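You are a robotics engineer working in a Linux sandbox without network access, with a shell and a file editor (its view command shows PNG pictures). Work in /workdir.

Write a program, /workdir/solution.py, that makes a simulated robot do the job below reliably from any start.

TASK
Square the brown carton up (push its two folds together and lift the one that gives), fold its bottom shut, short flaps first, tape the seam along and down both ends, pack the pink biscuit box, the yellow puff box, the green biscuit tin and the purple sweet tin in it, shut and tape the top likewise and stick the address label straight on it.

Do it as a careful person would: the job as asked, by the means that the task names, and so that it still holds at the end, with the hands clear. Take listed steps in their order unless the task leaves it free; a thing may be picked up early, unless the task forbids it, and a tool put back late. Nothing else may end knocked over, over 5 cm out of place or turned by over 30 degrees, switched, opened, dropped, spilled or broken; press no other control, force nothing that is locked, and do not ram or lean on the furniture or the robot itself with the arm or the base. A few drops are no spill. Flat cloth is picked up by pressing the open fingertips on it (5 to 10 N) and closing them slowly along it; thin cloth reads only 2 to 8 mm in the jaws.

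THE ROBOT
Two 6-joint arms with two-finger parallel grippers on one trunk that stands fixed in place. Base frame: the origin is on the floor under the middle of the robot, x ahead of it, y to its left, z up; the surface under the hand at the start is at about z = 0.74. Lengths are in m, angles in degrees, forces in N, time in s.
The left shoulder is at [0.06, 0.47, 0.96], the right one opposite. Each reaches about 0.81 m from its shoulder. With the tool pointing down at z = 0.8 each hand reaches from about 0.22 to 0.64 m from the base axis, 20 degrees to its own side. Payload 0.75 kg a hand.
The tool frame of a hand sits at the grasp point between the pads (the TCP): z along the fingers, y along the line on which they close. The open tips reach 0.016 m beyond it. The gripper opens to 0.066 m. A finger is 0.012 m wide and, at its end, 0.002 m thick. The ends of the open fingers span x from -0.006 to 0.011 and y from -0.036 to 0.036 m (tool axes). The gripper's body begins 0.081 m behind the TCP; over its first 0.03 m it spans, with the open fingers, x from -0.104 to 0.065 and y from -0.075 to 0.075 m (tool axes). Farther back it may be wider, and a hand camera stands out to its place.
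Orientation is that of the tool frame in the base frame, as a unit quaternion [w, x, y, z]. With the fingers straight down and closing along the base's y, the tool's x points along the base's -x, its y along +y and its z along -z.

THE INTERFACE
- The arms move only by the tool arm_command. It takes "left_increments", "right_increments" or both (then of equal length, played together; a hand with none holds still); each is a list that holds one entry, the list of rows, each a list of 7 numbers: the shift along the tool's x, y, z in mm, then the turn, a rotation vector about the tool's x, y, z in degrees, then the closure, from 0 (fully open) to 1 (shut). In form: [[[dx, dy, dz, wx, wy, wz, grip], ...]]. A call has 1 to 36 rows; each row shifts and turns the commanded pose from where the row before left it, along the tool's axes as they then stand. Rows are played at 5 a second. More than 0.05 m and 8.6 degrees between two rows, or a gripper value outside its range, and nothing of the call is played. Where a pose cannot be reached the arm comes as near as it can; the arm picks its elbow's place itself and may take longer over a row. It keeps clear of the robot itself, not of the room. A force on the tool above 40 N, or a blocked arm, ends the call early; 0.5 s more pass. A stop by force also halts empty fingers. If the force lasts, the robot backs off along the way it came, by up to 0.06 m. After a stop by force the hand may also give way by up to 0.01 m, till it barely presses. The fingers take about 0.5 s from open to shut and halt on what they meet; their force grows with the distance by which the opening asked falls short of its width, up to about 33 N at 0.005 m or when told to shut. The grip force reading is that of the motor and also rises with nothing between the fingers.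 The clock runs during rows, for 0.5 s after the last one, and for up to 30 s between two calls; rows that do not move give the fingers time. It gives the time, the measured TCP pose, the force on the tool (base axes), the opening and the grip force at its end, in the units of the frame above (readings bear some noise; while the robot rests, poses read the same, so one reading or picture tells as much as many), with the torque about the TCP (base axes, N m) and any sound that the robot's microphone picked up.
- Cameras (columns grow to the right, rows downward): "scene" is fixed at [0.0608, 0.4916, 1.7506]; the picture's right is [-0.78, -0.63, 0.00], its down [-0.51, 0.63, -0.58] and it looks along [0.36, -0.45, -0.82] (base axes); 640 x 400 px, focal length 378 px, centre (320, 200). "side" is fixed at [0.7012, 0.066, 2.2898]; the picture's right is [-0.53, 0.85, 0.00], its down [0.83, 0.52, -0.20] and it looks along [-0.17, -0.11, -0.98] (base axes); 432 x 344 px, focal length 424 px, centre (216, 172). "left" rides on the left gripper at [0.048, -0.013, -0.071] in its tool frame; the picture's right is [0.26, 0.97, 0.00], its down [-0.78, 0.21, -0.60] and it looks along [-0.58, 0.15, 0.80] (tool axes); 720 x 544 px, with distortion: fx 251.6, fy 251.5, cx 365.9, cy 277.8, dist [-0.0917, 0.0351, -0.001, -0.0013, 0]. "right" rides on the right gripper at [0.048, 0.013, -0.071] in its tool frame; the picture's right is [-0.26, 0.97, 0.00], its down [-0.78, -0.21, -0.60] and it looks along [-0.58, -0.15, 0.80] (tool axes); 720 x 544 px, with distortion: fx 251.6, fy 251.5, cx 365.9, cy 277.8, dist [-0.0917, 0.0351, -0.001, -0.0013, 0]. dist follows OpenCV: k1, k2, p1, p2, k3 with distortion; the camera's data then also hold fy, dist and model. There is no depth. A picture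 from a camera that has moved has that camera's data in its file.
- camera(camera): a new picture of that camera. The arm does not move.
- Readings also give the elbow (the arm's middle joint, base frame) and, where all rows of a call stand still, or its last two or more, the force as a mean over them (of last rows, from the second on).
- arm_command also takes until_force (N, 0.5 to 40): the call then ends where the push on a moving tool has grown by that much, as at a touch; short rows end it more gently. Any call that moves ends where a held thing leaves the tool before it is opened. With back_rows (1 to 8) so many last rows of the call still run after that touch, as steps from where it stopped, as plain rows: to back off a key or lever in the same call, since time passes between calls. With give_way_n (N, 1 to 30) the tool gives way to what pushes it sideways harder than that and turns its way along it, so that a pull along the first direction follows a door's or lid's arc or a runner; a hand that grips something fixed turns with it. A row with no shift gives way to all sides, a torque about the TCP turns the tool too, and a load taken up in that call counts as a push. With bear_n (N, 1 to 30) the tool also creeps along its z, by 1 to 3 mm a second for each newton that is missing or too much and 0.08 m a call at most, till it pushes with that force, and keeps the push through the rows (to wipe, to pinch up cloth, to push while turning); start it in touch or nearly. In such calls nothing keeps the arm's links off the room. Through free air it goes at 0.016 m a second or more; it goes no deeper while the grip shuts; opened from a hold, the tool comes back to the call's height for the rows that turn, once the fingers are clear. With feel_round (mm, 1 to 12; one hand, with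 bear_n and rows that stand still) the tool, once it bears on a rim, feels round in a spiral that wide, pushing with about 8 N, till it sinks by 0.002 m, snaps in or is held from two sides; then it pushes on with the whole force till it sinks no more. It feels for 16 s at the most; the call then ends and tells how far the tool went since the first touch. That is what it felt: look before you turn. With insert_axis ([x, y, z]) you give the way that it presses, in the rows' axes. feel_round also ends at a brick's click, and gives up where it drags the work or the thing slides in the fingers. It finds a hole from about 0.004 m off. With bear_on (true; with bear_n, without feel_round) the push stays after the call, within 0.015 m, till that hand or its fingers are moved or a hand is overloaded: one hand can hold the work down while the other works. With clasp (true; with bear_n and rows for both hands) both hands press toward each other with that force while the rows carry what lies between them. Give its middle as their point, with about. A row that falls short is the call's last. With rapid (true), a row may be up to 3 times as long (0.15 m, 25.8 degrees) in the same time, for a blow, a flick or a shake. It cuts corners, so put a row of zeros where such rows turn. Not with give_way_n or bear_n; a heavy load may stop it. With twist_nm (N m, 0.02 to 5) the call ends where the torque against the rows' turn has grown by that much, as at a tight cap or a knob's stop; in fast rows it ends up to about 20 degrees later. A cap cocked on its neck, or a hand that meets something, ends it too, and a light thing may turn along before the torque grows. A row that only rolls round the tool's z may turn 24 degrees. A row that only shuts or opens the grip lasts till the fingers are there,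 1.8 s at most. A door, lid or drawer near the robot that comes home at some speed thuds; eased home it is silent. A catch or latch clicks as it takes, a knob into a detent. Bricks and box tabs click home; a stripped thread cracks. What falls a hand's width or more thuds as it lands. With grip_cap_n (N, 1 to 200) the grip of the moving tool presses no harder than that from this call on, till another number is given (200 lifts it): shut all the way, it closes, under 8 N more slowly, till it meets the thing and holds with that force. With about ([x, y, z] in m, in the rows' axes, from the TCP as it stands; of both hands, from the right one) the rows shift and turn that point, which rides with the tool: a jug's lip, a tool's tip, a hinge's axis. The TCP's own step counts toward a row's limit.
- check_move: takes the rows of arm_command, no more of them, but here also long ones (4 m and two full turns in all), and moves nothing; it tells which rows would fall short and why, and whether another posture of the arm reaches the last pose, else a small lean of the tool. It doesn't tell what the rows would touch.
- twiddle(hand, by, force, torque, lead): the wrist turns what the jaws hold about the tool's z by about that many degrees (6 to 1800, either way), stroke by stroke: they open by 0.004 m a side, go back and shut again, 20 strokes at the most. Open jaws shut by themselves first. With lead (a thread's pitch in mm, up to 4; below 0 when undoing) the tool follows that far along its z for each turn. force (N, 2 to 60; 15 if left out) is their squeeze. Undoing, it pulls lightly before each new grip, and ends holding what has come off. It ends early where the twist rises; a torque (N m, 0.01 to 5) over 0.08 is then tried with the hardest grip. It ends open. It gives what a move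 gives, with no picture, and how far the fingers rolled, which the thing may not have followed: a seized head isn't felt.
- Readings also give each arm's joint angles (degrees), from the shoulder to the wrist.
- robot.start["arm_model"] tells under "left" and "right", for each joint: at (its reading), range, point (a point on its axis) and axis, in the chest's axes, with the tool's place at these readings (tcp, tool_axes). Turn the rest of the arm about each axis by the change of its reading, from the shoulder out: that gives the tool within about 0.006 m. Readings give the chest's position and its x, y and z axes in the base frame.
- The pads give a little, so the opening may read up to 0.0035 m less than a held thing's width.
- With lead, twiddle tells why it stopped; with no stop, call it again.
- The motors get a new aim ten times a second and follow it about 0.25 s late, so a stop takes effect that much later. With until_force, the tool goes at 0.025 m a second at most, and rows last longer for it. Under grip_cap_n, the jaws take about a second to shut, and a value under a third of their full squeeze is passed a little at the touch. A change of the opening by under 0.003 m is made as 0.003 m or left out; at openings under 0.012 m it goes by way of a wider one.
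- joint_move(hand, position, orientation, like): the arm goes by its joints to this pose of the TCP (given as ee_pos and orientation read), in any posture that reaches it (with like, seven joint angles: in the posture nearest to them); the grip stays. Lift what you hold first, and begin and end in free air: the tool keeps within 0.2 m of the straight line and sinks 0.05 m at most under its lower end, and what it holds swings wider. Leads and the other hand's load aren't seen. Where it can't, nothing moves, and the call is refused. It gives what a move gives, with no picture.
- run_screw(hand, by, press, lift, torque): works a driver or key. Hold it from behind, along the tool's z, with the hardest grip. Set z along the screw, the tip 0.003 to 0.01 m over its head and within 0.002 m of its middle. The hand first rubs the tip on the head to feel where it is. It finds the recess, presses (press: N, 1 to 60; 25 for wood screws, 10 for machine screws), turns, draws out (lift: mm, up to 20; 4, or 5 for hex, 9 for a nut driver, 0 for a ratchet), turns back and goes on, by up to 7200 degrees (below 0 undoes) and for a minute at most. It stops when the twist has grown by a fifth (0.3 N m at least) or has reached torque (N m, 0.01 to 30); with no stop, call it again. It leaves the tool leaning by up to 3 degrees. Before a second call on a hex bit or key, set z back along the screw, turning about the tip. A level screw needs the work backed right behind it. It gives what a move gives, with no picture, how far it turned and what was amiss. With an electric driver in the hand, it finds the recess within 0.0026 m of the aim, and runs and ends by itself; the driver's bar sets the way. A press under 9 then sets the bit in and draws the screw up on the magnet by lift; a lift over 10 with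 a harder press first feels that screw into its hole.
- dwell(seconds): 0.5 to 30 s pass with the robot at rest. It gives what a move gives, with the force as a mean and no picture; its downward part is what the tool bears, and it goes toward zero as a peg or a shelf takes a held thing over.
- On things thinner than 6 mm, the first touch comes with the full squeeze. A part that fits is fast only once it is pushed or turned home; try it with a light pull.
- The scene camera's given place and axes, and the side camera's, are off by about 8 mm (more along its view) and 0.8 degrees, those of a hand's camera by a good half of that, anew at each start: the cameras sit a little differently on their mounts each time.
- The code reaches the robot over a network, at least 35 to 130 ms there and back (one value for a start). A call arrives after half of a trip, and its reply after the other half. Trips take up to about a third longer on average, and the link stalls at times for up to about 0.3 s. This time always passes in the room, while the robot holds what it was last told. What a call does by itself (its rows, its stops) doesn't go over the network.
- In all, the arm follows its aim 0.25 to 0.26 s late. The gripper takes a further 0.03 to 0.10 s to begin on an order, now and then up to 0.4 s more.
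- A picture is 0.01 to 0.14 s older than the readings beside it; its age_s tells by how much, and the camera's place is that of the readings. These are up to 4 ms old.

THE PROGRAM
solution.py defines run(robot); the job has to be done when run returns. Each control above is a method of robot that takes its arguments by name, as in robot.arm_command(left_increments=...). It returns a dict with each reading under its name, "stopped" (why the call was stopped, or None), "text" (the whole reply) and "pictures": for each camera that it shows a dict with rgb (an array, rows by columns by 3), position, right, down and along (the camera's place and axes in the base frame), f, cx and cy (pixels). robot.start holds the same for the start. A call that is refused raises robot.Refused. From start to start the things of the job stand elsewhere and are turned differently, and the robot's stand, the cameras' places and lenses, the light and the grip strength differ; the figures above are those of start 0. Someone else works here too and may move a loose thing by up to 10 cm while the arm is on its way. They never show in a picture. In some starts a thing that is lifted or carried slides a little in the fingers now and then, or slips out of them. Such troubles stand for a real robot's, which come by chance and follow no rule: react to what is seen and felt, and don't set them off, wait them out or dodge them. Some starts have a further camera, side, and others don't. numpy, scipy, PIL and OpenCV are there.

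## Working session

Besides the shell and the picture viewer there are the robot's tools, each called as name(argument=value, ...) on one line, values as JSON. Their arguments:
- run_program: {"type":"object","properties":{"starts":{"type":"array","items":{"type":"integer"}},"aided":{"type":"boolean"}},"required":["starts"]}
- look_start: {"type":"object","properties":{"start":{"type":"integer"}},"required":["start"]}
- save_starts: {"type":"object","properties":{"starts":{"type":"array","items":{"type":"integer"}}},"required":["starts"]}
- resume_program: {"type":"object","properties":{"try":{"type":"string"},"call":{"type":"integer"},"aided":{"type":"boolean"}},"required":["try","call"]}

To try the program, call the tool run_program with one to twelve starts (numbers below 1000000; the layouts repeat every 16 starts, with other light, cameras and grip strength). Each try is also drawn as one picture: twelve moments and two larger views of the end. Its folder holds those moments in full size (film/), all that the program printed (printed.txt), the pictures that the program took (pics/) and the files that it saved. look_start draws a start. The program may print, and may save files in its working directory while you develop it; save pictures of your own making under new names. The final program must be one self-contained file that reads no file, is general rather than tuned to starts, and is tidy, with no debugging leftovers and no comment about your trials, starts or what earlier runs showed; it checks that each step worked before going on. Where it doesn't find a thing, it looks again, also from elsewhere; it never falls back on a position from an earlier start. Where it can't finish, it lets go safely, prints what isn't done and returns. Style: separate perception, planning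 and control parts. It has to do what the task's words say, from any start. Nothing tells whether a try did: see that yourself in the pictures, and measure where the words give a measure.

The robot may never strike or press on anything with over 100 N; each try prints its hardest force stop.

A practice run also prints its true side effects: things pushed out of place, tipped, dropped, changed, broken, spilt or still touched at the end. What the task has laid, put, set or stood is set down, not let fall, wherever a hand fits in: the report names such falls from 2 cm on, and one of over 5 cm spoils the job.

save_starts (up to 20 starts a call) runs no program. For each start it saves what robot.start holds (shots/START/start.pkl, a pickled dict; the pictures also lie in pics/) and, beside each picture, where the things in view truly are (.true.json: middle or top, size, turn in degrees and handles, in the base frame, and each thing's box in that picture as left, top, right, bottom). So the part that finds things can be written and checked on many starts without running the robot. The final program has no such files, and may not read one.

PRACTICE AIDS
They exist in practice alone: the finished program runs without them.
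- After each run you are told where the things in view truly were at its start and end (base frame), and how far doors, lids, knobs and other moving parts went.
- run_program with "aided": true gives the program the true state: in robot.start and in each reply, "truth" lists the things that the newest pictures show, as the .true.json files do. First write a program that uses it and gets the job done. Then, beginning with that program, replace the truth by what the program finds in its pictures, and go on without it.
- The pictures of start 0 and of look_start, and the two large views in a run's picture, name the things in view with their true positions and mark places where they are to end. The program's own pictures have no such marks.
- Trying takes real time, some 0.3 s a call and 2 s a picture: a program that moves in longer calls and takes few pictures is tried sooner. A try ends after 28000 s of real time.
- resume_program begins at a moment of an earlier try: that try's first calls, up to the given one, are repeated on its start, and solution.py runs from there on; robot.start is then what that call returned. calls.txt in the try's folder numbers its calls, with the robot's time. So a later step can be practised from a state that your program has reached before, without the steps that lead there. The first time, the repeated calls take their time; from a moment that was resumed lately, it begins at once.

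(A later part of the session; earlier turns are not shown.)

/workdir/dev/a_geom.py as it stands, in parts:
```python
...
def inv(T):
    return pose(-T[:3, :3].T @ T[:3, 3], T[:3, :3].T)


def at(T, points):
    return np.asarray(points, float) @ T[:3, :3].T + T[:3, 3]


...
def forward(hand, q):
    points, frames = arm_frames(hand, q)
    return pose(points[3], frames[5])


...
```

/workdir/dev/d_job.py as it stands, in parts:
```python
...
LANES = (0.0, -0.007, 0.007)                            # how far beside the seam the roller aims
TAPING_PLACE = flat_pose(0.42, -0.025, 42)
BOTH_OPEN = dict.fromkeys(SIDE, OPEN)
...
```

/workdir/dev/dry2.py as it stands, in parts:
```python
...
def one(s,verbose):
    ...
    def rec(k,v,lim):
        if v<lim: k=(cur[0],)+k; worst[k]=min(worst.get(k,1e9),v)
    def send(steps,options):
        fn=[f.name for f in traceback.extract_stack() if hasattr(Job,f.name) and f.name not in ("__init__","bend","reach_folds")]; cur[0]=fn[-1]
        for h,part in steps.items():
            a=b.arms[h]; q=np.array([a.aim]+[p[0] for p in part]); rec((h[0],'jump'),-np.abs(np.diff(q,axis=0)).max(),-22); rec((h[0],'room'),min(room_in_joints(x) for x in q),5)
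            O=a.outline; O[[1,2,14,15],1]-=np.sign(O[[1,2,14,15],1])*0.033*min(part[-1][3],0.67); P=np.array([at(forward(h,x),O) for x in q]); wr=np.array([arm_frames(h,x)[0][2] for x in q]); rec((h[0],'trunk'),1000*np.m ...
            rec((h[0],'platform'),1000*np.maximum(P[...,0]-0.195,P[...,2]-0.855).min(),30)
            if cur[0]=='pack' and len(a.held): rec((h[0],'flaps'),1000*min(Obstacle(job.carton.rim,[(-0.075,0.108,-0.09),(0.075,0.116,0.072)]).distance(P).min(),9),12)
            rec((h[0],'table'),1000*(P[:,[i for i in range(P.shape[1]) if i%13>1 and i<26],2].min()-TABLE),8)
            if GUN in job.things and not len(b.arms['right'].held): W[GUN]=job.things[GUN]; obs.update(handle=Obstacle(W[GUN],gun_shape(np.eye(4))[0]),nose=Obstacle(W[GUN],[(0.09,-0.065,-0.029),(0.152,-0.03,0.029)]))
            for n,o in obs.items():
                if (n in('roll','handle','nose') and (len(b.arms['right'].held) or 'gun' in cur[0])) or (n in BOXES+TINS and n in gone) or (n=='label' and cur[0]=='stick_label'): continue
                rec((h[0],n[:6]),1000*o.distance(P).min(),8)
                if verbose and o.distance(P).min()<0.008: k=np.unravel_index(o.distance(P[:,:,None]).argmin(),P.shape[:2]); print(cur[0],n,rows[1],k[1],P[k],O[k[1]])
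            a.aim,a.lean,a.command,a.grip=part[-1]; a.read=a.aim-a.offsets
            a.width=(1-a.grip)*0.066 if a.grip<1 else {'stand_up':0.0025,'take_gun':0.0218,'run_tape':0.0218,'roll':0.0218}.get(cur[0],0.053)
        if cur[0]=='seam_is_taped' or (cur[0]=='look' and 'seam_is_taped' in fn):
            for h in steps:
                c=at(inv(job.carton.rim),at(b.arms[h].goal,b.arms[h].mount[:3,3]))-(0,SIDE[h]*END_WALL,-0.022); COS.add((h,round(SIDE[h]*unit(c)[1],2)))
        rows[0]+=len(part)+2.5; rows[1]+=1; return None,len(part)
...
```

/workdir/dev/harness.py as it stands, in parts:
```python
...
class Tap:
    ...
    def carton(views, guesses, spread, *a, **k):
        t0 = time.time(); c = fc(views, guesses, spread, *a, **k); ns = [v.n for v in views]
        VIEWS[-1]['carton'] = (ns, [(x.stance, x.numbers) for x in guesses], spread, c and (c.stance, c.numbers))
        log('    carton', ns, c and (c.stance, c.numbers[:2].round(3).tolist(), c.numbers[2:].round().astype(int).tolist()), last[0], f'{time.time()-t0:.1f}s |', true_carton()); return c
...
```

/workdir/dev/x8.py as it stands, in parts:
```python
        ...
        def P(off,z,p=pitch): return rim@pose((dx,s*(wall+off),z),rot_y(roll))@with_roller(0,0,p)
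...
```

```bash
cd /workdir/dev; cat > /tmp/p.py <<'E'
s=open('/workdir/dev/dry2.py').read()
s=s.replace("            rec((h[0],'table')","            if cur[0]=='run_tape' and h=='right' and job.carton.stance=='upright': g_=np.maximum(P[...,0]-0.195,P[...,2]-0.855); k=np.unravel_index(g_.argmin(),g_.shape); print('   ',rows[1],round(g_.min()*1000),k[0],len(q),P[k],O[k[1]],(at(inv(job.carton.rim)@forward(h,q[-1]),a.push_point)*1000).round())\n            rec((h[0],'table')",1)
exec(s)
E
python3 /tmp/p.py 9 2>&1 | cut -c1-170 | grep -v '^turn_over\|^take_gun\|^put_gun\|^stick\|^pack\|^drag\|^stand' | head -50
```

```text
    272 144 0 11 [ 0.293 -0.439  0.999] [ 0.033  0.075 -0.081] [  -4. -150.   60.]
    273 187 0 8 [ 0.378 -0.29   1.042] [ 0.035  0.035 -0.2  ] [  -4. -140.  -28.]
run_tape feeder 273 47 [ 0.59  -0.268  0.813] [ 0.077 -0.082 -0.024]
    275 217 2 3 [ 0.412 -0.33   0.921] [ 0.035  0.035 -0.2  ] [  -4. -132.  -28.]
run_tape feeder 275 47 [ 0.59  -0.268  0.813] [ 0.077 -0.082 -0.024]
    276 212 2 3 [ 0.407 -0.324  0.921] [ 0.035  0.035 -0.2  ] [  -4. -124.  -28.]
run_tape feeder 276 47 [ 0.585 -0.262  0.813] [ 0.077 -0.082 -0.024]
    277 212 0 3 [ 0.407 -0.324  0.921] [ 0.035  0.035 -0.2  ] [  -4. -124.  -16.]
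    278 218 0 3 [ 0.413 -0.331  0.925] [ 0.035  0.035 -0.2  ] [  -4. -124.   -4.]
    279 169 23 24 [ 0.364 -0.275  1.   ] [ 0.035  0.035 -0.2  ] [  -4. -117.   20.]
    280 151 7 10 [ 0.344 -0.251  1.006] [ 0.035  0.035 -0.2  ] [  -3. -107.   25.]
    281 141 3 4 [ 0.332 -0.237  0.996] [ 0.035  0.035 -0.2  ] [  -3. -105.   12.]
    282 140 4 5 [ 0.317 -0.22   0.995] [ 0.035  0.035 -0.2  ] [ -3. -95.  12.]
    283 133 8 9 [ 0.327 -0.083  0.988] [ 0.033  0.075 -0.103] [ -2. -50.  13.]
    287 133 5 9 [ 0.319 -0.04   0.988] [ 0.033  0.075 -0.081] [-1. 10. 12.]
    288 120 8 9 [ 0.315 -0.018  0.966] [ 0.065  0.02  -0.07 ] [ 0. 60. 12.]
    289 107 9 10 [0.28  0.022 0.962] [ 0.065  0.02  -0.07 ] [ 1. 94. 12.]
    290 50 28 29 [0.179 0.137 0.905] [ 0.033  0.075 -0.081] [  2. 130.  18.]
    291 29 6 7 [0.174 0.142 0.884] [ 0.033  0.075 -0.081] [  2. 134.   5.]
    292 29 0 2 [0.174 0.142 0.884] [ 0.033  0.075 -0.081] [  2. 130.   5.]
    293 19 2 3 [0.179 0.133 0.874] [ 0.033  0.075 -0.081] [  2. 124.  -0.]
    294 16 2 3 [0.182 0.134 0.871] [ 0.033  0.075 -0.081] [  2. 124. -10.]
    295 16 1 3 [0.183 0.135 0.871] [ 0.033  0.075 -0.081] [  2. 124. -20.]
    296 16 1 3 [0.187 0.135 0.871] [ 0.033  0.075 -0.081] [  2. 124. -30.]
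    297 16 0 21 [0.189 0.135 0.871] [ 0.033  0.075 -0.081] [  2. 124. -30.]
    298 50 6 18 [0.177 0.126 0.905] [ 0.033  0.075 -0.081] [  3. 154.  40.]
    300 89 0 18 [0.284 0.088 0.886] [ 0.165  0.048 -0.024] [-0.  0. 90.]
find the carto 115s/0.4; find the other 2s/0.0; square the car 76s/0.5; stand it botto 17s/0.2; fold the short 22s/0.1; fold the long  15s/0.1; tape the botto 107s/0.4; s
total 715.9000000000001 337
run_tape r feeder {9: -2} 1
run_tape r platform {9: 16} 1
[('left', np.float64(0.5)), ('right', np.float64(0.44)), ('right', np.float64(0.45))]
```

```bash
cd /workdir/dev; sed -i 's/TAPING_PLACE = flat_pose(0.42, -0.025, 42)/TAPING_PLACE = flat_pose(0.42, -0.013, 42)/' d_job.py; sed -i "s/P\[...,2\]-0.855).min(),30)/P[...,2]-0.855).min() if 'gun' not in cur[0] else 99,17)/" dry2.py; ./mk 'TRIES=3; ROLLER_LOG=True'; python3 dry2.py 2>&1 | cut -c1-200 | tail -30
```

```text
take_gun r feeder {2: 2, 0: 6} 2
put_gun_back r room {1: 3, 2: 3, 3: 3, 4: 3, 6: 3} 16
run_tape r platform {0: 16, 1: 16, 2: 16, 3: 16, 4: 16} 16
stick_label r nose {0: 4, 3: 4, 7: 4, 13: 4} 4
take_gun r room {4: 4, 6: 4, 10: 4, 14: 4, 1: 5} 8
put_gun_back r feeder {2: 7} 1
turn_over l green  {5: 5} 1
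turn_over l platform {5: -9} 1
turn_over r roll {5: 7} 1
drag_flat l platform {7: -5} 1
pack l platform {8: 13} 1
run_tape r leafle {8: 4} 1
drag_flat r platform {9: 17} 1
pop_open r roll {13: 1} 1
[('left', np.float64(0.5)), ('right', np.float64(0.44)), ('right', np.float64(0.45))]
```

run_program(starts=[96,97,98,101,103,104,105,106,107,111], aided=true)

```text
start 96: the program ran to its end; ended at 853 s after 563 calls; force stops 2, the hardest at 40 N; side effects: none; picture: runs/106_start96/film.png
truly, at the start (base frame, m): brown carton middle [0.378, -0.036, 0.742], turned -94.0 degrees; pink biscuit box middle [0.341, 0.322, 0.766], turned -27.0 degrees; brown carton inside top [0.336, -0.033, 0.818], turned -94.0 degrees; yellow puff box middle [0.384, 0.407, 0.766], turned -27.0 degrees; green biscuit tin middle [0.437, 0.273, 0.766], turned -27.0 degrees; purple sweet tin middle [0.481, 0.358, 0.766], turned -27.0 degrees; address label middle [0.613, -0.431, 0.815], turned -90.0 degrees; order board middle [0.403, 0.344, 0.744], turned -27.0 degrees; brown carton left bottom flap middle [0.299, 0.005, 0.748], turned to 0.0 degrees (shut 90.0, open 0.0); brown carton front bottom flap middle [0.292, -0.029, 0.742], turned to 0.0 degrees (shut 90.0, open 0.0); brown carton left wall middle [0.381, -0.001, 0.748], turned to 2.0 degrees (shut 90.0, open 0.0); brown carton back bottom flap middle [0.281, -0.179, 0.751], turned to 0.0 degrees (shut 90.0, open 0.0); brown carton back wall middle [0.367, -0.186, 0.751], turned to 178.0 degrees (shut 90.0, open 0.0); brown carton left top flap middle [0.463, -0.007, 0.748], turned to 0.0 degrees (shut 90.0, open 0.0); brown carton front top flap middle [0.464, -0.043, 0.742], turned to 0.0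 degrees (shut 90.0, open 0.0); brown carton back top flap middle [0.453, -0.192, 0.751], turned to 0.0 degrees (shut 90.0, open 0.0)
truly, at the end (base frame, m): brown carton middle [0.699, -0.178, 0.79], turned -20.0 degrees; pink biscuit box middle [0.685, -0.215, 0.765], turned -19.0 degrees; brown carton inside top [0.673, -0.25, 0.748], turned -20.0 degrees; yellow puff box middle [0.661, -0.28, 0.765], turned -17.0 degrees; green biscuit tin middle [0.69, -0.22, 0.802], turned 45.0 degrees; purple sweet tin middle [0.669, -0.281, 0.802], turned 46.0 degrees; address label middle [0.613, -0.431, 0.815], turned -90.0 degrees; order board middle [0.403, 0.344, 0.744], turned -27.0 degrees; brown carton left top flap middle [0.606, -0.225, 0.831], turned to 95.1 degrees (shut 90.0, open 0.0); brown carton left wall middle [0.57, -0.213, 0.79], turned to 88.1 degrees (shut 90.0, open 0.0); brown carton back top flap middle [0.664, -0.288, 0.838], turned to 90.5 degrees (shut 90.0, open 0.0); brown carton back wall middle [0.652, -0.324, 0.79], turned to 91.9 degrees (shut 90.0, open 0.0); blue tape gun middle [0.43, 0.129, 0.769], turned -55.0 degrees; label feeder middle [0.639, -0.431, 0.777], turned -90.0 degrees; brown carton left bottom flap middle [0.606, -0.225, 0.745], turned to 89.7 degrees (shut 90.0, open 0.0); brown carton front top flap middle [0.686, -0.214, 0.838], turned to 90.2 degrees (shut 90.0, open 0.0)
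truly, parts that move: brown carton left bottom flap turns from 90 (shut) to 0 (open) degrees: 0 at the start, -0.6 to 164.3 on the way, 89.7 at the end; brown carton front bottom flap turns from 90 (shut) to 0 (open) degrees: 0 at the start, -1 to 90.6 on the way, 90.1 at the end; brown carton left wall turns from 90 (shut) to 0 (open) degrees: 2 at the start, 2 to 135 on the way, 88.1 at the end; brown carton back bottom flap turns from 90 (shut) to 0 (open) degrees: 0 at the start, -0.7 to 90.5 on the way, 90 at the end; brown carton back wall turns from 90 (shut) to 0 (open) degrees: 178 at the start, 45 to 178 on the way, 91.9 at the end; brown carton left top flap turns from 90 (shut) to 0 (open) degrees: 0 at the start, 0 to 162.3 on the way, 95.1 at the end; brown carton front top flap turns from 90 (shut) to 0 (open) degrees: 0 at the start, -65.3 to 90.5 on the way, 90.2 at the end; brown carton back top flap turns from 90 (shut) to 0 (open) degrees: 0 at the start, -69.3 to 90.6 on the way, 90.5 at the end
Trouble in trying to tape the top: stopped in row 4 (right hand): the force on the tool passed its limit at 40 N (the readings are from after the stop); the commanded pose is now the measured one
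Trouble in trying to tape the top: the right hand finds no free way
Trouble in trying to tape the top: the carton is not seen as it should be
Not done: tape the top; stick the label on; take the hands away

start 97: the program ran to its end; ended at 923 s after 601 calls; force stops 0; side effects: none; picture: runs/106_start97/film.png
truly, at the start (base frame, m): brown carton middle [0.481, 0.003, 0.742], turned -82.0 degrees; pink biscuit box middle [0.494, 0.38, 0.766], turned 162.0 degrees; brown carton inside top [0.439, -0.003, 0.818], turned -82.0 degrees; yellow puff box middle [0.465, 0.289, 0.766], turned 162.0 degrees; green biscuit tin middle [0.391, 0.413, 0.766], turned 162.0 degrees; purple sweet tin middle [0.362, 0.322, 0.766], turned 162.0 degrees; address label middle [0.674, -0.299, 0.815], turned -92.0 degrees; order board middle [0.437, 0.348, 0.744], turned 162.0 degrees; brown carton left bottom flap middle [0.394, 0.026, 0.748], turned to 0.0 degrees (shut 90.0, open 0.0); brown carton front bottom flap middle [0.395, -0.01, 0.742], turned to 0.0 degrees (shut 90.0, open 0.0); brown carton back bottom flap middle [0.417, -0.158, 0.751], turned to 0.0 degrees (shut 90.0, open 0.0); brown carton left wall middle [0.475, 0.038, 0.748], turned to 2.0 degrees (shut 90.0, open 0.0); brown carton back wall middle [0.502, -0.145, 0.751], turned to 178.0 degrees (shut 90.0, open 0.0); brown carton left top flap middle [0.557, 0.05, 0.748], turned to 0.0 degrees (shut 90.0, open 0.0); brown carton front top flap middle [0.566, 0.016, 0.742], turned to 0.0 degrees (shut 90.0, open 0.0)
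truly, at the end (base frame, m): brown carton middle [0.468, 0.04, 0.79], turned -48.0 degrees; pink biscuit box middle [0.437, 0.014, 0.765], turned 133.0 degrees; brown carton inside top [0.41, -0.011, 0.748], turned -48.0 degrees; yellow puff box middle [0.387, -0.035, 0.765], turned 133.0 degrees; green biscuit tin middle [0.441, 0.007, 0.802], turned -156.0 degrees; purple sweet tin middle [0.393, -0.036, 0.802], turned -156.0 degrees; address label middle [0.392, -0.033, 0.84], turned 41.0 degrees; blue tape gun middle [0.483, -0.373, 0.769], turned 7.0 degrees; order board middle [0.437, 0.348, 0.744], turned 162.0 degrees; brown carton right top flap middle [0.461, -0.07, 0.83], turned to 96.3 degrees (shut 90.0, open 0.0); brown carton right wall middle [0.487, -0.097, 0.79], turned to 87.5 degrees (shut 90.0, open 0.0); brown carton back top flap middle [0.386, -0.042, 0.838], turned to 90.4 degrees (shut 90.0, open 0.0); brown carton back wall middle [0.357, -0.067, 0.79], turned to 92.5 degrees (shut 90.0, open 0.0); brown carton left top flap middle [0.364, 0.043, 0.829], turned to 97.3 degrees (shut 90.0, open 0.0); brown carton left wall middle [0.338, 0.07, 0.79], turned to 87.5 degrees (shut 90.0, open 0.0); brown carton front top flap middle [0.439, 0.014, 0.838], turned to 90.4 degrees (shut 90.0, open 0.0)
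truly, parts that move: brown carton left bottom flap turns from 90 (shut) to 0 (open) degrees: 0 at the start, 0 to 168.2 on the way, 89.7 at the end; brown carton front bottom flap turns from 90 (shut) to 0 (open) degrees: 0 at the start, -2.1 to 90.5 on the way, 90 at the end; brown carton back bottom flap turns from 90 (shut) to 0 (open) degrees: 0 at the start, -1.6 to 90.5 on the way, 90 at the end; brown carton left wall turns from 90 (shut) to 0 (open) degrees: 2 at the start, 2 to 135 on the way, 87.5 at the end; brown carton back wall turns from 90 (shut) to 0 (open) degrees: 178 at the start, 45 to 178 on the way, 92.5 at the end; brown carton left top flap turns from 90 (shut) to 0 (open) degrees: 0 at the start, 0 to 167.4 on the way, 97.3 at the end; brown carton front top flap turns from 90 (shut) to 0 (open) degrees: 0 at the start, -70.9 to 90.5 on the way, 90.4 at the end; brown carton back top flap turns from 90 (shut) to 0 (open) degrees: 0 at the start, -70.3 to 90.5 on the way, 90.4 at the end
The carton is packed, taped and labelled.

start 98: the program ran to its end; ended at 850 s after 556 calls; force stops 2, the hardest at 40 N; side effects: none; picture: runs/106_start98/film.png
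truly, at the start (base frame, m): brown carton middle [0.45, 0.045, 0.742], turned -90.0 degrees; pink biscuit box middle [0.372, 0.39, 0.766], turned -90.0 degrees; brown carton inside top [0.407, 0.045, 0.818], turned -90.0 degrees; yellow puff box middle [0.468, 0.39, 0.766], turned -90.0 degrees; green biscuit tin middle [0.372, 0.282, 0.766], turned -90.0 degrees; purple sweet tin middle [0.468, 0.282, 0.766], turned -90.0 degrees; address label middle [0.654, -0.345, 0.815], turned -90.0 degrees; order board middle [0.42, 0.345, 0.744], turned -90.0 degrees; brown carton back bottom flap middle [0.363, -0.105, 0.751], turned to 0.0 degrees (shut 90.0, open 0.0); brown carton front bottom flap middle [0.363, 0.045, 0.742], turned to 0.0 degrees (shut 90.0, open 0.0); brown carton left bottom flap middle [0.367, 0.08, 0.748], turned to 0.0 degrees (shut 90.0, open 0.0); brown carton back wall middle [0.449, -0.105, 0.751], turned to 178.0 degrees (shut 90.0, open 0.0); brown carton left wall middle [0.45, 0.08, 0.748], turned to 2.0 degrees (shut 90.0, open 0.0); brown carton back top flap middle [0.536, -0.105, 0.751], turned to 0.0 degrees (shut 90.0, open 0.0); brown carton front top flap middle [0.536, 0.045, 0.742], turned to 0.0 degrees (shut 90.0, open 0.0); brown carton left top flap middle [0.532, 0.08, 0.748], turned to 0.0 degrees (shut 90.0, open 0.0)
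truly, at the end (base frame, m): brown carton middle [0.696, -0.091, 0.79], turned -38.0 degrees; pink biscuit box middle [0.668, -0.124, 0.765], turned -38.0 degrees; brown carton inside top [0.649, -0.152, 0.748], turned -38.0 degrees; yellow puff box middle [0.627, -0.179, 0.765], turned -39.0 degrees; green biscuit tin middle [0.67, -0.129, 0.802], turned -38.0 degrees; purple sweet tin middle [0.63, -0.178, 0.802], turned -38.0 degrees; address label middle [0.654, -0.345, 0.815], turned -90.0 degrees; order board middle [0.42, 0.345, 0.744], turned -90.0 degrees; brown carton back wall middle [0.606, -0.216, 0.79], turned to 92.5 degrees (shut 90.0, open 0.0); brown carton back top flap middle [0.63, -0.186, 0.838], turned to 90.5 degrees (shut 90.0, open 0.0); brown carton left top flap middle [0.594, -0.107, 0.827], turned to 100.1 degrees (shut 90.0, open 0.0); label feeder middle [0.68, -0.345, 0.777], turned -90.0 degrees; blue tape gun middle [0.416, 0.087, 0.769], turned -64.0 degrees; brown carton left wall middle [0.563, -0.085, 0.79], turned to 87.5 degrees (shut 90.0, open 0.0); brown carton back bottom flap middle [0.63, -0.186, 0.742], turned to 90.0 degrees (shut 90.0, open 0.0); brown carton front top flap middle [0.673, -0.121, 0.838], turned to 90.4 degrees (shut 90.0, open 0.0)
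truly, parts that move: brown carton back bottom flap turns from 90 (shut) to 0 (open) degrees: 0 at the start, -0.9 to 90.6 on the way, 90 at the end; brown carton front bottom flap turns from 90 (shut) to 0 (open) degrees: 0 at the start, -0.6 to 90.5 on the way, 90 at the end; brown carton left bottom flap turns from 90 (shut) to 0 (open) degrees: 0 at the start, -0.8 to 165.2 on the way, 89.7 at the end; brown carton back wall turns from 90 (shut) to 0 (open) degrees: 178 at the start, 45 to 178 on the way, 92.5 at the end; brown carton left wall turns from 90 (shut) to 0 (open) degrees: 2 at the start, 2 to 135 on the way, 87.5 at the end; brown carton back top flap turns from 90 (shut) to 0 (open) degrees: 0 at the start, -73.8 to 90.6 on the way, 90.5 at the end; brown carton front top flap turns from 90 (shut) to 0 (open) degrees: 0 at the start, -69.1 to 90.6 on the way, 90.4 at the end; brown carton left top flap turns from 90 (shut) to 0 (open) degrees: 0 at the start, 0 to 168.7 on the way, 100.1 at the end
Trouble in trying to tape the top: stopped in row 5 (right hand): the force on the tool passed its limit at 40 N (the readings are from after the stop); the commanded pose is now the measured one
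Trouble in trying to tape the top: the right hand finds no free way
Trouble in trying to tape the top: the left hand cannot work from [ 0.61  -0.126  0.946]
Not done: tape the top; stick the label on; take the hands away

start 101: the program ran to its end; ended at 287 s after 216 calls; force stops 0; side effects: none; picture: runs/106_start101/film.png
truly, at the start (base frame, m): brown carton middle [0.361, 0.01, 0.742], turned -92.0 degrees; pink biscuit box middle [0.347, 0.359, 0.766], turned -81.0 degrees; brown carton inside top [0.319, 0.011, 0.818], turned -92.0 degrees; yellow puff box middle [0.442, 0.374, 0.766], turned -81.0 degrees; green biscuit tin middle [0.364, 0.252, 0.766], turned -81.0 degrees; purple sweet tin middle [0.459, 0.267, 0.766], turned -81.0 degrees; address label middle [0.57, -0.331, 0.815], turned -89.0 degrees; brown carton left bottom flap middle [0.28, 0.048, 0.748], turned to 0.0 degrees (shut 90.0, open 0.0); brown carton front bottom flap middle [0.274, 0.013, 0.742], turned to 0.0 degrees (shut 90.0, open 0.0); brown carton left wall middle [0.362, 0.045, 0.748], turned to 2.0 degrees (shut 90.0, open 0.0); brown carton back bottom flap middle [0.269, -0.137, 0.751], turned to 0.0 degrees (shut 90.0, open 0.0); brown carton back wall middle [0.355, -0.14, 0.751], turned to 178.0 degrees (shut 90.0, open 0.0); brown carton left top flap middle [0.444, 0.042, 0.748], turned to 0.0 degrees (shut 90.0, open 0.0); brown carton front top flap middle [0.447, 0.007, 0.742], turned to 0.0 degrees (shut 90.0, open 0.0); order board middle [0.402, 0.322, 0.744], turned -81.0 degrees; brown carton back top flap middle [0.441, -0.143, 0.751], turned to 0.0 degrees (shut 90.0, open 0.0)
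truly, at the end (base frame, m): pink biscuit box middle [0.347, 0.359, 0.766], turned -81.0 degrees; brown carton inside top [0.419, 0.01, 0.818], turned -85.0 degrees; yellow puff box middle [0.442, 0.374, 0.766], turned -81.0 degrees; green biscuit tin middle [0.364, 0.252, 0.766], turned -81.0 degrees; purple sweet tin middle [0.459, 0.267, 0.766], turned -81.0 degrees; address label middle [0.57, -0.331, 0.815], turned -89.0 degrees; blue tape gun middle [0.357, -0.353, 0.769], turned 11.0 degrees; order board middle [0.402, 0.322, 0.744], turned -81.0 degrees; label feeder middle [0.596, -0.331, 0.777], turned -89.0 degrees; brown carton right bottom flap middle [0.394, -0.178, 0.744], turned to 0.0 degrees (shut 90.0, open 0.0); brown carton right wall middle [0.477, -0.171, 0.744], turned to 2.0 degrees (shut 90.0, open 0.0); brown carton back bottom flap middle [0.388, -0.143, 0.751], turned to 0.0 degrees (shut 90.0, open 0.0); brown carton back wall middle [0.474, -0.136, 0.751], turned to 178.0 degrees (shut 90.0, open 0.0); brown carton back top flap middle [0.56, -0.129, 0.751], turned to 0.0 degrees (shut 90.0, open 0.0); brown carton left bottom flap middle [0.376, 0.041, 0.748], turned to 0.0 degrees (shut 90.0, open 0.0); brown carton left wall middle [0.458, 0.048, 0.748], turned to 2.0 degrees (shut 90.0, open 0.0)
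truly, parts that move: brown carton left bottom flap turns from 90 (shut) to 0 (open) degrees: 0 at the start, 0 to 0 on the way, 0 at the end; brown carton front bottom flap turns from 90 (shut) to 0 (open) degrees: 0 at the start, 0 to 0.1 on the way, 0.1 at the end; brown carton left wall turns from 90 (shut) to 0 (open) degrees: 2 at the start, 2 to 2 on the way, 2 at the end; brown carton back bottom flap turns from 90 (shut) to 0 (open) degrees: 0 at the start, 0 to 0 on the way, 0 at the end; brown carton back wall turns from 90 (shut) to 0 (open) degrees: 178 at the start, 178 to 178 on the way, 178 at the end; brown carton left top flap turns from 90 (shut) to 0 (open) degrees: 0 at the start, 0 to 0 on the way, 0 at the end; brown carton front top flap turns from 90 (shut) to 0 (open) degrees: 0 at the start, 0 to 0 on the way, 0 at the end; brown carton back top flap turns from 90 (shut) to 0 (open) degrees: 0 at the start, 0 to 0 on the way, 0 at the end
Trouble in trying to square the carton up: the folds are not between the fingers
Trouble in trying to square the carton up: the folds are not between the fingers
Trouble in trying to square the carton up: the folds are not between the fingers
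Not done: square the carton up; stand it bottom up; fold the short flaps of the bottom; fold the long flaps of the bottom; tape the bottom; set the carton straight; turn it over; open its flaps wide; pack the pink biscuit box; pack the yellow puff box; pack the green biscuit tin; pack the purple sweet tin; fold the short flaps of the top; fold the long flaps of the top; tape the top; stick the label on; take the hands away

start 103: the program ran to its end; ended at 813 s after 552 calls; force stops 2, the hardest at 40 N; side effects: none; picture: runs/106_start103/film.png
truly, at the start (base frame, m): pink biscuit box middle [0.456, 0.376, 0.766], turned 152.0 degrees; brown carton inside top [0.274, 0.04, 0.818], turned -63.0 degrees; yellow puff box middle [0.412, 0.291, 0.766], turned 152.0 degrees; green biscuit tin middle [0.361, 0.426, 0.766], turned 152.0 degrees; purple sweet tin middle [0.316, 0.341, 0.766], turned 152.0 degrees; address label middle [0.569, -0.416, 0.815], turned -97.0 degrees; brown carton back wall middle [0.38, -0.074, 0.751], turned to 178.0 degrees (shut 90.0, open 0.0); brown carton left wall middle [0.295, 0.09, 0.748], turned to 2.0 degrees (shut 90.0, open 0.0); brown carton back top flap middle [0.457, -0.034, 0.751], turned to 0.0 degrees (shut 90.0, open 0.0); brown carton front top flap middle [0.388, 0.099, 0.742], turned to 0.0 degrees (shut 90.0, open 0.0); order board middle [0.394, 0.355, 0.744], turned 152.0 degrees; brown carton left top flap middle [0.368, 0.128, 0.748], turned to 0.0 degrees (shut 90.0, open 0.0); brown carton back bottom flap middle [0.304, -0.114, 0.751], turned to 0.0 degrees (shut 90.0, open 0.0); brown carton front bottom flap middle [0.235, 0.019, 0.742], turned to 0.0 degrees (shut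 90.0, open 0.0); brown carton left bottom flap middle [0.222, 0.052, 0.748], turned to 0.0 degrees (shut 90.0, open 0.0)
truly, at the end (base frame, m): brown carton middle [0.626, -0.106, 0.79], turned -59.0 degrees; pink biscuit box middle [0.59, -0.127, 0.765], turned 122.0 degrees; brown carton inside top [0.56, -0.146, 0.748], turned -59.0 degrees; yellow puff box middle [0.531, -0.162, 0.765], turned 121.0 degrees; green biscuit tin middle [0.591, -0.132, 0.802], turned -177.0 degrees; purple sweet tin middle [0.538, -0.165, 0.802], turned -176.0 degrees; address label middle [0.569, -0.416, 0.815], turned -97.0 degrees; order board middle [0.394, 0.355, 0.744], turned 152.0 degrees; brown carton back top flap middle [0.53, -0.171, 0.838], turned to 90.4 degrees (shut 90.0, open 0.0); brown carton back wall middle [0.497, -0.19, 0.79], turned to 92.3 degrees (shut 90.0, open 0.0); brown carton right top flap middle [0.599, -0.212, 0.83], turned to 96.2 degrees (shut 90.0, open 0.0); label feeder middle [0.594, -0.419, 0.777], turned -97.0 degrees; brown carton right wall middle [0.62, -0.244, 0.79], turned to 87.7 degrees (shut 90.0, open 0.0); brown carton left top flap middle [0.525, -0.084, 0.831], turned to 95.2 degrees (shut 90.0, open 0.0); brown carton front top flap middle [0.593, -0.126, 0.838], turned to 90.4 degrees (shut 90.0, open 0.0); brown carton back bottom flap middle [0.53, -0.171, 0.742], turned to 90.0 degrees (shut 90.0, open 0.0)
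truly, parts that move: brown carton back wall turns from 90 (shut) to 0 (open) degrees: 178 at the start, 45 to 178 on the way, 92.3 at the end; brown carton left wall turns from 90 (shut) to 0 (open) degrees: 2 at the start, 2 to 135 on the way, 87.7 at the end; brown carton back top flap turns from 90 (shut) to 0 (open) degrees: 0 at the start, -70.9 to 90.5 on the way, 90.4 at the end; brown carton front top flap turns from 90 (shut) to 0 (open) degrees: 0 at the start, -67.5 to 90.5 on the way, 90.4 at the end; brown carton left top flap turns from 90 (shut) to 0 (open) degrees: 0 at the start, 0 to 166.4 on the way, 95.2 at the end; brown carton back bottom flap turns from 90 (shut) to 0 (open) degrees: 0 at the start, 0 to 90.6 on the way, 90 at the end; brown carton front bottom flap turns from 90 (shut) to 0 (open) degrees: 0 at the start, 0 to 90.5 on the way, 90 at the end; brown carton left bottom flap turns from 90 (shut) to 0 (open) degrees: 0 at the start, -0.3 to 163.4 on the way, 89.7 at the end
Trouble in trying to tape the top: stopped in row 4 (right hand): the force on the tool passed its limit at 40 N (the readings are from after the stop); the commanded pose is now the measured one
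Trouble in trying to tape the top: the right hand finds no free way
Trouble in trying to tape the top: the left hand cannot work from [ 0.542 -0.107  0.946]
Not done: tape the top; stick the label on; take the hands away

start 104: the program ran to its end; ended at 832 s after 556 calls; force stops 1, the hardest at 40 N; side effects: none; picture: runs/106_start104/film.png
truly, at the start (base frame, m): brown carton middle [0.342, 0.026, 0.742], turned -60.0 degrees; pink biscuit box middle [0.287, 0.351, 0.766], turned 0.0 degrees; brown carton inside top [0.305, 0.005, 0.818], turned -60.0 degrees; yellow puff box middle [0.288, 0.447, 0.766], turned 0.0 degrees; green biscuit tin middle [0.395, 0.351, 0.766], turned 0.0 degrees; purple sweet tin middle [0.396, 0.447, 0.766], turned 0.0 degrees; address label middle [0.559, -0.341, 0.815], turned -89.0 degrees; brown carton left bottom flap middle [0.253, 0.015, 0.748], turned to 0.0 degrees (shut 90.0, open 0.0); brown carton left wall middle [0.324, 0.057, 0.748], turned to 2.0 degrees (shut 90.0, open 0.0); brown carton front bottom flap middle [0.267, -0.017, 0.742], turned to 0.0 degrees (shut 90.0, open 0.0); brown carton left top flap middle [0.396, 0.098, 0.748], turned to 0.0 degrees (shut 90.0, open 0.0); brown carton front top flap middle [0.417, 0.07, 0.742], turned to 0.0 degrees (shut 90.0, open 0.0); brown carton back bottom flap middle [0.343, -0.147, 0.751], turned to 0.0 degrees (shut 90.0, open 0.0); brown carton back wall middle [0.417, -0.103, 0.751], turned to 178.0 degrees (shut 90.0, open 0.0); brown carton back top flap middle [0.492, -0.06, 0.751], turned to 0.0 degrees (shut 90.0, open 0.0); order board middle [0.332, 0.399, 0.744], turned 0.0 degrees
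truly, at the end (base frame, m): brown carton middle [0.619, -0.091, 0.79], turned -48.0 degrees; pink biscuit box middle [0.589, -0.13, 0.765], turned -54.0 degrees; brown carton inside top [0.562, -0.142, 0.748], turned -48.0 degrees; yellow puff box middle [0.539, -0.171, 0.765], turned -48.0 degrees; green biscuit tin middle [0.587, -0.136, 0.802], turned 35.0 degrees; purple sweet tin middle [0.544, -0.17, 0.802], turned 43.0 degrees; address label middle [0.559, -0.341, 0.815], turned -89.0 degrees; order board middle [0.332, 0.399, 0.744], turned 0.0 degrees; brown carton back top flap middle [0.537, -0.172, 0.838], turned to 90.4 degrees (shut 90.0, open 0.0); brown carton back wall middle [0.509, -0.198, 0.79], turned to 92.1 degrees (shut 90.0, open 0.0); label feeder middle [0.585, -0.341, 0.777], turned -89.0 degrees; brown carton right top flap middle [0.612, -0.2, 0.831], turned to 95.2 degrees (shut 90.0, open 0.0); brown carton left top flap middle [0.515, -0.089, 0.831], turned to 95.0 degrees (shut 90.0, open 0.0); brown carton back bottom flap middle [0.537, -0.172, 0.742], turned to 90.0 degrees (shut 90.0, open 0.0); brown carton front top flap middle [0.59, -0.116, 0.838], turned to 90.4 degrees (shut 90.0, open 0.0); brown carton right wall middle [0.639, -0.227, 0.79], turned to 87.9 degrees (shut 90.0, open 0.0)
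truly, parts that move: brown carton left bottom flap turns from 90 (shut) to 0 (open) degrees: 0 at the start, 0 to 161.9 on the way, 89.7 at the end; brown carton left wall turns from 90 (shut) to 0 (open) degrees: 2 at the start, 2 to 135 on the way, 87.9 at the end; brown carton front bottom flap turns from 90 (shut) to 0 (open) degrees: 0 at the start, 0 to 90.5 on the way, 90 at the end; brown carton left top flap turns from 90 (shut) to 0 (open) degrees: 0 at the start, 0 to 163.4 on the way, 95 at the end; brown carton front top flap turns from 90 (shut) to 0 (open) degrees: 0 at the start, -65.4 to 90.5 on the way, 90.4 at the end; brown carton back bottom flap turns from 90 (shut) to 0 (open) degrees: 0 at the start, 0 to 90.5 on the way, 90 at the end; brown carton back wall turns from 90 (shut) to 0 (open) degrees: 178 at the start, 45 to 178 on the way, 92.1 at the end; brown carton back top flap turns from 90 (shut) to 0 (open) degrees: 0 at the start, -70.7 to 90.5 on the way, 90.4 at the end
Trouble in trying to tape the top: stopped in row 8 (right hand): the force on the tool passed its limit at 40 N (the readings are from after the stop); the commanded pose is now the measured one
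Trouble in trying to tape the top: the right hand finds no free way
Trouble in trying to tape the top: stopped in row 8 (right hand): the arm was blocked (hand on something outside); the commanded pose is now the measured one
Not done: tape the top; stick the label on; take the hands away

start 105: the program ran to its end; ended at 854 s after 570 calls; force stops 1, the hardest at 40 N; side effects: none; picture: runs/106_start105/film.png
truly, at the start (base frame, m): brown carton middle [0.401, 0.11, 0.742], turned -117.0 degrees; pink biscuit box middle [0.434, 0.437, 0.766], turned 173.0 degrees; brown carton inside top [0.363, 0.129, 0.818], turned -117.0 degrees; yellow puff box middle [0.423, 0.342, 0.766], turned 173.0 degrees; green biscuit tin middle [0.327, 0.449, 0.766], turned 173.0 degrees; purple sweet tin middle [0.316, 0.354, 0.766], turned 173.0 degrees; address label middle [0.565, -0.326, 0.815], turned -85.0 degrees; brown carton back bottom flap middle [0.256, 0.015, 0.751], turned to 0.0 degrees (shut 90.0, open 0.0); brown carton back wall middle [0.333, -0.024, 0.751], turned to 178.0 degrees (shut 90.0, open 0.0); brown carton back top flap middle [0.41, -0.063, 0.751], turned to 0.0 degrees (shut 90.0, open 0.0); brown carton front bottom flap middle [0.324, 0.149, 0.742], turned to 0.0 degrees (shut 90.0, open 0.0); brown carton left bottom flap middle [0.343, 0.178, 0.748], turned to 0.0 degrees (shut 90.0, open 0.0); brown carton left wall middle [0.417, 0.141, 0.748], turned to 2.0 degrees (shut 90.0, open 0.0); brown carton front top flap middle [0.478, 0.071, 0.742], turned to 0.0 degrees (shut 90.0, open 0.0); order board middle [0.384, 0.394, 0.744], turned 173.0 degrees; brown carton left top flap middle [0.49, 0.104,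 0.748], turned to 0.0 degrees (shut 90.0, open 0.0)
truly, at the end (base frame, m): brown carton middle [0.606, -0.058, 0.79], turned -34.0 degrees; pink biscuit box middle [0.585, -0.093, 0.765], turned 147.0 degrees; brown carton inside top [0.563, -0.121, 0.748], turned -34.0 degrees; yellow puff box middle [0.542, -0.147, 0.765], turned 146.0 degrees; green biscuit tin middle [0.587, -0.093, 0.802], turned -131.0 degrees; purple sweet tin middle [0.549, -0.145, 0.802], turned -131.0 degrees; address label middle [0.565, -0.326, 0.815], turned -85.0 degrees; blue tape gun middle [0.467, -0.295, 0.803], turned -174.0 degrees; order board middle [0.384, 0.394, 0.744], turned 173.0 degrees; brown carton back top flap middle [0.545, -0.156, 0.838], turned to 90.5 degrees (shut 90.0, open 0.0); brown carton back wall middle [0.524, -0.187, 0.79], turned to 92.2 degrees (shut 90.0, open 0.0); label feeder middle [0.591, -0.323, 0.777], turned -85.0 degrees; brown carton left top flap middle [0.505, -0.08, 0.83], turned to 95.9 degrees (shut 90.0, open 0.0); brown carton right top flap middle [0.625, -0.165, 0.829], turned to 97.3 degrees (shut 90.0, open 0.0); brown carton back bottom flap middle [0.545, -0.156, 0.742], turned to 90.0 degrees (shut 90.0, open 0.0); brown carton front top flap middle [0.584, -0.089, 0.838], turned to 90.4 degrees (shut 90.0, open 0.0)
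truly, parts that move: brown carton back bottom flap turns from 90 (shut) to 0 (open) degrees: 0 at the start, -0.2 to 90.7 on the way, 90 at the end; brown carton back wall turns from 90 (shut) to 0 (open) degrees: 178 at the start, 45 to 178 on the way, 92.2 at the end; brown carton back top flap turns from 90 (shut) to 0 (open) degrees: 0 at the start, -72.1 to 90.6 on the way, 90.5 at the end; brown carton front bottom flap turns from 90 (shut) to 0 (open) degrees: 0 at the start, -0.2 to 90.6 on the way, 90 at the end; brown carton left bottom flap turns from 90 (shut) to 0 (open) degrees: 0 at the start, 0 to 165 on the way, 89.7 at the end; brown carton left wall turns from 90 (shut) to 0 (open) degrees: 2 at the start, 2 to 135 on the way, 87.8 at the end; brown carton front top flap turns from 90 (shut) to 0 (open) degrees: 0 at the start, -66.8 to 90.5 on the way, 90.4 at the end; brown carton left top flap turns from 90 (shut) to 0 (open) degrees: 0 at the start, 0 to 164.1 on the way, 95.9 at the end
Trouble in trying to tape the top: stopped in row 4 (right hand): the force on the tool passed its limit at 40 N (the readings are from after the stop); the commanded pose is now the measured one
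Trouble in trying to tape the top: the right hand finds no free way
Trouble in trying to tape the top: the left hand cannot work from [ 0.529 -0.094  0.946]
Not done: tape the top; stick the label on; take the hands away

start 106: the program ran to its end; ended at 837 s after 568 calls; force stops 0; side effects: none; picture: runs/106_start106/film.png
truly, at the start (base frame, m): brown carton middle [0.45, 0.045, 0.742], turned -90.0 degrees; pink biscuit box middle [0.356, 0.342, 0.766], turned -11.0 degrees; brown carton inside top [0.407, 0.045, 0.818], turned -90.0 degrees; yellow puff box middle [0.374, 0.436, 0.766], turned -11.0 degrees; green biscuit tin middle [0.462, 0.322, 0.766], turned -11.0 degrees; purple sweet tin middle [0.48, 0.416, 0.766], turned -11.0 degrees; address label middle [0.654, -0.345, 0.815], turned -90.0 degrees; brown carton front bottom flap middle [0.363, 0.045, 0.742], turned to 0.0 degrees (shut 90.0, open 0.0); brown carton left bottom flap middle [0.367, 0.08, 0.748], turned to 0.0 degrees (shut 90.0, open 0.0); order board middle [0.409, 0.381, 0.744], turned -11.0 degrees; brown carton back bottom flap middle [0.363, -0.105, 0.751], turned to 0.0 degrees (shut 90.0, open 0.0); brown carton left wall middle [0.45, 0.08, 0.748], turned to 2.0 degrees (shut 90.0, open 0.0); brown carton back wall middle [0.449, -0.105, 0.751], turned to 178.0 degrees (shut 90.0, open 0.0); brown carton left top flap middle [0.532, 0.08, 0.748], turned to 0.0 degrees (shut 90.0, open 0.0); brown carton front top flap middle [0.536, 0.045, 0.742], turned to 0.0 degrees (shut 90.0, open 0.0); brown carton back top flap middle [0.536, -0.105, 0.751], turned to 0.0 degrees (shut 90.0, open 0.0)
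truly, at the end (base frame, m): brown carton middle [0.475, 0.038, 0.79], turned -47.0 degrees; pink biscuit box middle [0.446, 0.009, 0.765], turned -46.0 degrees; brown carton inside top [0.419, -0.014, 0.748], turned -47.0 degrees; yellow puff box middle [0.397, -0.039, 0.765], turned -46.0 degrees; green biscuit tin middle [0.449, 0.001, 0.802], turned 32.0 degrees; purple sweet tin middle [0.405, -0.039, 0.802], turned 33.0 degrees; address label middle [0.403, -0.027, 0.84], turned 39.0 degrees; blue tape gun middle [0.458, -0.376, 0.769], turned 9.0 degrees; order board middle [0.409, 0.381, 0.744], turned -11.0 degrees; brown carton right top flap middle [0.471, -0.071, 0.83], turned to 96.1 degrees (shut 90.0, open 0.0); brown carton right wall middle [0.497, -0.098, 0.79], turned to 87.5 degrees (shut 90.0, open 0.0); brown carton back top flap middle [0.395, -0.045, 0.838], turned to 90.4 degrees (shut 90.0, open 0.0); brown carton back wall middle [0.367, -0.071, 0.79], turned to 92.5 degrees (shut 90.0, open 0.0); brown carton left top flap middle [0.372, 0.039, 0.829], turned to 97.1 degrees (shut 90.0, open 0.0); brown carton left wall middle [0.345, 0.066, 0.79], turned to 87.5 degrees (shut 90.0, open 0.0); label feeder middle [0.68, -0.345, 0.777], turned -90.0 degrees
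truly, parts that move: brown carton front bottom flap turns from 90 (shut) to 0 (open) degrees: 0 at the start, -0.7 to 90.5 on the way, 90.2 at the end; brown carton left bottom flap turns from 90 (shut) to 0 (open) degrees: 0 at the start, 0 to 164.8 on the way, 89.7 at the end; brown carton back bottom flap turns from 90 (shut) to 0 (open) degrees: 0 at the start, -0.4 to 90.4 on the way, 90 at the end; brown carton left wall turns from 90 (shut) to 0 (open) degrees: 2 at the start, 2 to 135 on the way, 87.5 at the end; brown carton back wall turns from 90 (shut) to 0 (open) degrees: 178 at the start, 45 to 178 on the way, 92.5 at the end; brown carton left top flap turns from 90 (shut) to 0 (open) degrees: 0 at the start, 0 to 163.8 on the way, 97.1 at the end; brown carton front top flap turns from 90 (shut) to 0 (open) degrees: 0 at the start, -57.9 to 90.5 on the way, 90.4 at the end; brown carton back top flap turns from 90 (shut) to 0 (open) degrees: 0 at the start, -70.8 to 90.5 on the way, 90.4 at the end
The carton is packed, taped and labelled.

start 107: the program ran to its end; ended at 804 s after 548 calls; force stops 1, the hardest at 40 N; side effects: none; picture: runs/106_start107/film.png
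truly, at the start (base frame, m): brown carton middle [0.397, -0.093, 0.742], turned -82.0 degrees; pink biscuit box middle [0.44, 0.286, 0.766], turned 80.0 degrees; brown carton inside top [0.355, -0.098, 0.818], turned -82.0 degrees; yellow puff box middle [0.346, 0.304, 0.766], turned 80.0 degrees; green biscuit tin middle [0.46, 0.392, 0.766], turned 80.0 degrees; purple sweet tin middle [0.365, 0.41, 0.766], turned 80.0 degrees; address label middle [0.575, -0.398, 0.815], turned -90.0 degrees; brown carton left bottom flap middle [0.31, -0.069, 0.748], turned to 0.0 degrees (shut 90.0, open 0.0); brown carton left wall middle [0.392, -0.058, 0.748], turned to 2.0 degrees (shut 90.0, open 0.0); brown carton front bottom flap middle [0.311, -0.104, 0.742], turned to 0.0 degrees (shut 90.0, open 0.0); brown carton left top flap middle [0.474, -0.047, 0.748], turned to 0.0 degrees (shut 90.0, open 0.0); brown carton front top flap middle [0.482, -0.081, 0.742], turned to 0.0 degrees (shut 90.0, open 0.0); brown carton back bottom flap middle [0.332, -0.253, 0.751], turned to 0.0 degrees (shut 90.0, open 0.0); brown carton back wall middle [0.417, -0.241, 0.751], turned to 178.0 degrees (shut 90.0, open 0.0); order board middle [0.401, 0.339, 0.744], turned 80.0 degrees; brown carton back top flap middle [0.503, -0.229, 0.751], turned to 0.0 degrees (shut 90.0, open 0.0)
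truly, at the end (base frame, m): brown carton middle [0.612, -0.063, 0.79], turned -43.0 degrees; pink biscuit box middle [0.584, -0.096, 0.765], turned 138.0 degrees; brown carton inside top [0.56, -0.12, 0.748], turned -43.0 degrees; yellow puff box middle [0.538, -0.147, 0.765], turned 136.0 degrees; green biscuit tin middle [0.587, -0.101, 0.802], turned 127.0 degrees; purple sweet tin middle [0.545, -0.144, 0.802], turned 126.0 degrees; address label middle [0.575, -0.398, 0.815], turned -90.0 degrees; blue tape gun middle [0.449, -0.347, 0.769], turned -156.0 degrees; label feeder middle [0.601, -0.398, 0.777], turned -90.0 degrees; brown carton back wall middle [0.512, -0.18, 0.79], turned to 92.5 degrees (shut 90.0, open 0.0); brown carton left top flap middle [0.509, -0.07, 0.831], turned to 94.9 degrees (shut 90.0, open 0.0); brown carton left wall middle [0.48, -0.046, 0.79], turned to 87.5 degrees (shut 90.0, open 0.0); brown carton back bottom flap middle [0.538, -0.152, 0.742], turned to 90.0 degrees (shut 90.0, open 0.0); brown carton back top flap middle [0.538, -0.152, 0.838], turned to 90.4 degrees (shut 90.0, open 0.0); brown carton front top flap middle [0.586, -0.091, 0.838], turned to 90.4 degrees (shut 90.0, open 0.0)
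truly, parts that move: brown carton left bottom flap turns from 90 (shut) to 0 (open) degrees: 0 at the start, -0.3 to 172 on the way, 89.7 at the end; brown carton left wall turns from 90 (shut) to 0 (open) degrees: 2 at the start, 2 to 135 on the way, 87.5 at the end; brown carton front bottom flap turns from 90 (shut) to 0 (open) degrees: 0 at the start, -0.9 to 90.5 on the way, 90.2 at the end; brown carton left top flap turns from 90 (shut) to 0 (open) degrees: 0 at the start, 0 to 162.7 on the way, 94.9 at the end; brown carton front top flap turns from 90 (shut) to 0 (open) degrees: 0 at the start, -66.6 to 90.4 on the way, 90.4 at the end; brown carton back bottom flap turns from 90 (shut) to 0 (open) degrees: 0 at the start, -0.7 to 90.5 on the way, 90 at the end; brown carton back wall turns from 90 (shut) to 0 (open) degrees: 178 at the start, 45 to 178 on the way, 92.5 at the end; brown carton back top flap turns from 90 (shut) to 0 (open) degrees: 0 at the start, -68.8 to 90.5 on the way, 90.4 at the end
Trouble in trying to tape the top: stopped in row 4 (right hand): the force on the tool passed its limit at 40 N (the readings are from after the stop); the commanded pose is now the measured one
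Trouble in trying to tape the top: the right hand finds no free way
Trouble in trying to tape the top: the left hand cannot work from [ 0.524 -0.09   0.946]
Not done: tape the top; stick the label on; take the hands away

start 111: the program ran to its end; ended at 844 s after 547 calls; force stops 1, the hardest at 40 N; side effects: none; picture: runs/106_start111/film.png
truly, at the start (base frame, m): pink biscuit box middle [0.376, 0.378, 0.766], turned -80.0 degrees; brown carton inside top [0.437, 0.02, 0.818], turned -100.0 degrees; yellow puff box middle [0.47, 0.394, 0.766], turned -80.0 degrees; green biscuit tin middle [0.394, 0.271, 0.766], turned -80.0 degrees; purple sweet tin middle [0.489, 0.288, 0.766], turned -80.0 degrees; address label middle [0.668, -0.483, 0.815], turned -92.0 degrees; brown carton back bottom flap middle [0.367, -0.12, 0.751], turned to 0.0 degrees (shut 90.0, open 0.0); brown carton front bottom flap middle [0.393, 0.027, 0.742], turned to 0.0 degrees (shut 90.0, open 0.0); order board middle [0.431, 0.342, 0.744], turned -80.0 degrees; brown carton left bottom flap middle [0.403, 0.061, 0.748], turned to 0.0 degrees (shut 90.0, open 0.0); brown carton back wall middle [0.452, -0.135, 0.751], turned to 178.0 degrees (shut 90.0, open 0.0); brown carton left wall middle [0.484, 0.047, 0.748], turned to 2.0 degrees (shut 90.0, open 0.0); brown carton back top flap middle [0.537, -0.151, 0.751], turned to 0.0 degrees (shut 90.0, open 0.0); brown carton left top flap middle [0.566, 0.032, 0.748], turned to 0.0 degrees (shut 90.0, open 0.0); brown carton front top flap middle [0.563, -0.003, 0.742], turned to 0.0 degrees (shut 90.0, open 0.0)
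truly, at the end (base frame, m): brown carton middle [0.637, -0.091, 0.79], turned -53.0 degrees; pink biscuit box middle [0.605, -0.116, 0.765], turned -54.0 degrees; brown carton inside top [0.575, -0.137, 0.748], turned -53.0 degrees; yellow puff box middle [0.55, -0.159, 0.765], turned -54.0 degrees; green biscuit tin middle [0.607, -0.12, 0.802], turned -44.0 degrees; purple sweet tin middle [0.555, -0.158, 0.802], turned -44.0 degrees; address label middle [0.668, -0.483, 0.815], turned -92.0 degrees; order board middle [0.431, 0.342, 0.744], turned -80.0 degrees; brown carton back top flap middle [0.547, -0.164, 0.838], turned to 90.4 degrees (shut 90.0, open 0.0); brown carton back wall middle [0.517, -0.187, 0.79], turned to 91.9 degrees (shut 90.0, open 0.0); brown carton right top flap middle [0.62, -0.199, 0.831], turned to 94.7 degrees (shut 90.0, open 0.0); brown carton left top flap middle [0.534, -0.079, 0.831], turned to 94.3 degrees (shut 90.0, open 0.0); brown carton right wall middle [0.644, -0.229, 0.79], turned to 88.1 degrees (shut 90.0, open 0.0); brown carton back bottom flap middle [0.547, -0.164, 0.742], turned to 90.0 degrees (shut 90.0, open 0.0); brown carton front top flap middle [0.606, -0.114, 0.838], turned to 90.4 degrees (shut 90.0, open 0.0); brown carton right bottom flap middle [0.62, -0.199, 0.745], turned to 89.7 degrees (shut 90.0, open 0.0)
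truly, parts that move: brown carton back bottom flap turns from 90 (shut) to 0 (open) degrees: 0 at the start, -1.5 to 90.5 on the way, 90 at the end; brown carton front bottom flap turns from 90 (shut) to 0 (open) degrees: 0 at the start, -1.6 to 90.5 on the way, 90 at the end; brown carton left bottom flap turns from 90 (shut) to 0 (open) degrees: 0 at the start, 0 to 162 on the way, 89.7 at the end; brown carton back wall turns from 90 (shut) to 0 (open) degrees: 178 at the start, 45 to 178 on the way, 91.9 at the end; brown carton left wall turns from 90 (shut) to 0 (open) degrees: 2 at the start, 2 to 135 on the way, 88.1 at the end; brown carton back top flap turns from 90 (shut) to 0 (open) degrees: 0 at the start, -71.2 to 90.5 on the way, 90.4 at the end; brown carton left top flap turns from 90 (shut) to 0 (open) degrees: 0 at the start, 0 to 161.7 on the way, 94.3 at the end; brown carton front top flap turns from 90 (shut) to 0 (open) degrees: 0 at the start, -69.5 to 90.5 on the way, 90.4 at the end
Trouble in trying to tape the top: stopped in row 4 (right hand): the force on the tool passed its limit at 40 N (the readings are from after the stop); the commanded pose is now the measured one
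Trouble in trying to tape the top: the right hand finds no free way
Trouble in trying to tape the top: stopped in row 6 (right hand): the arm was blocked (hand on something outside); the commanded pose is now the measured one
Not done: tape the top; stick the label on; take the hands away
```

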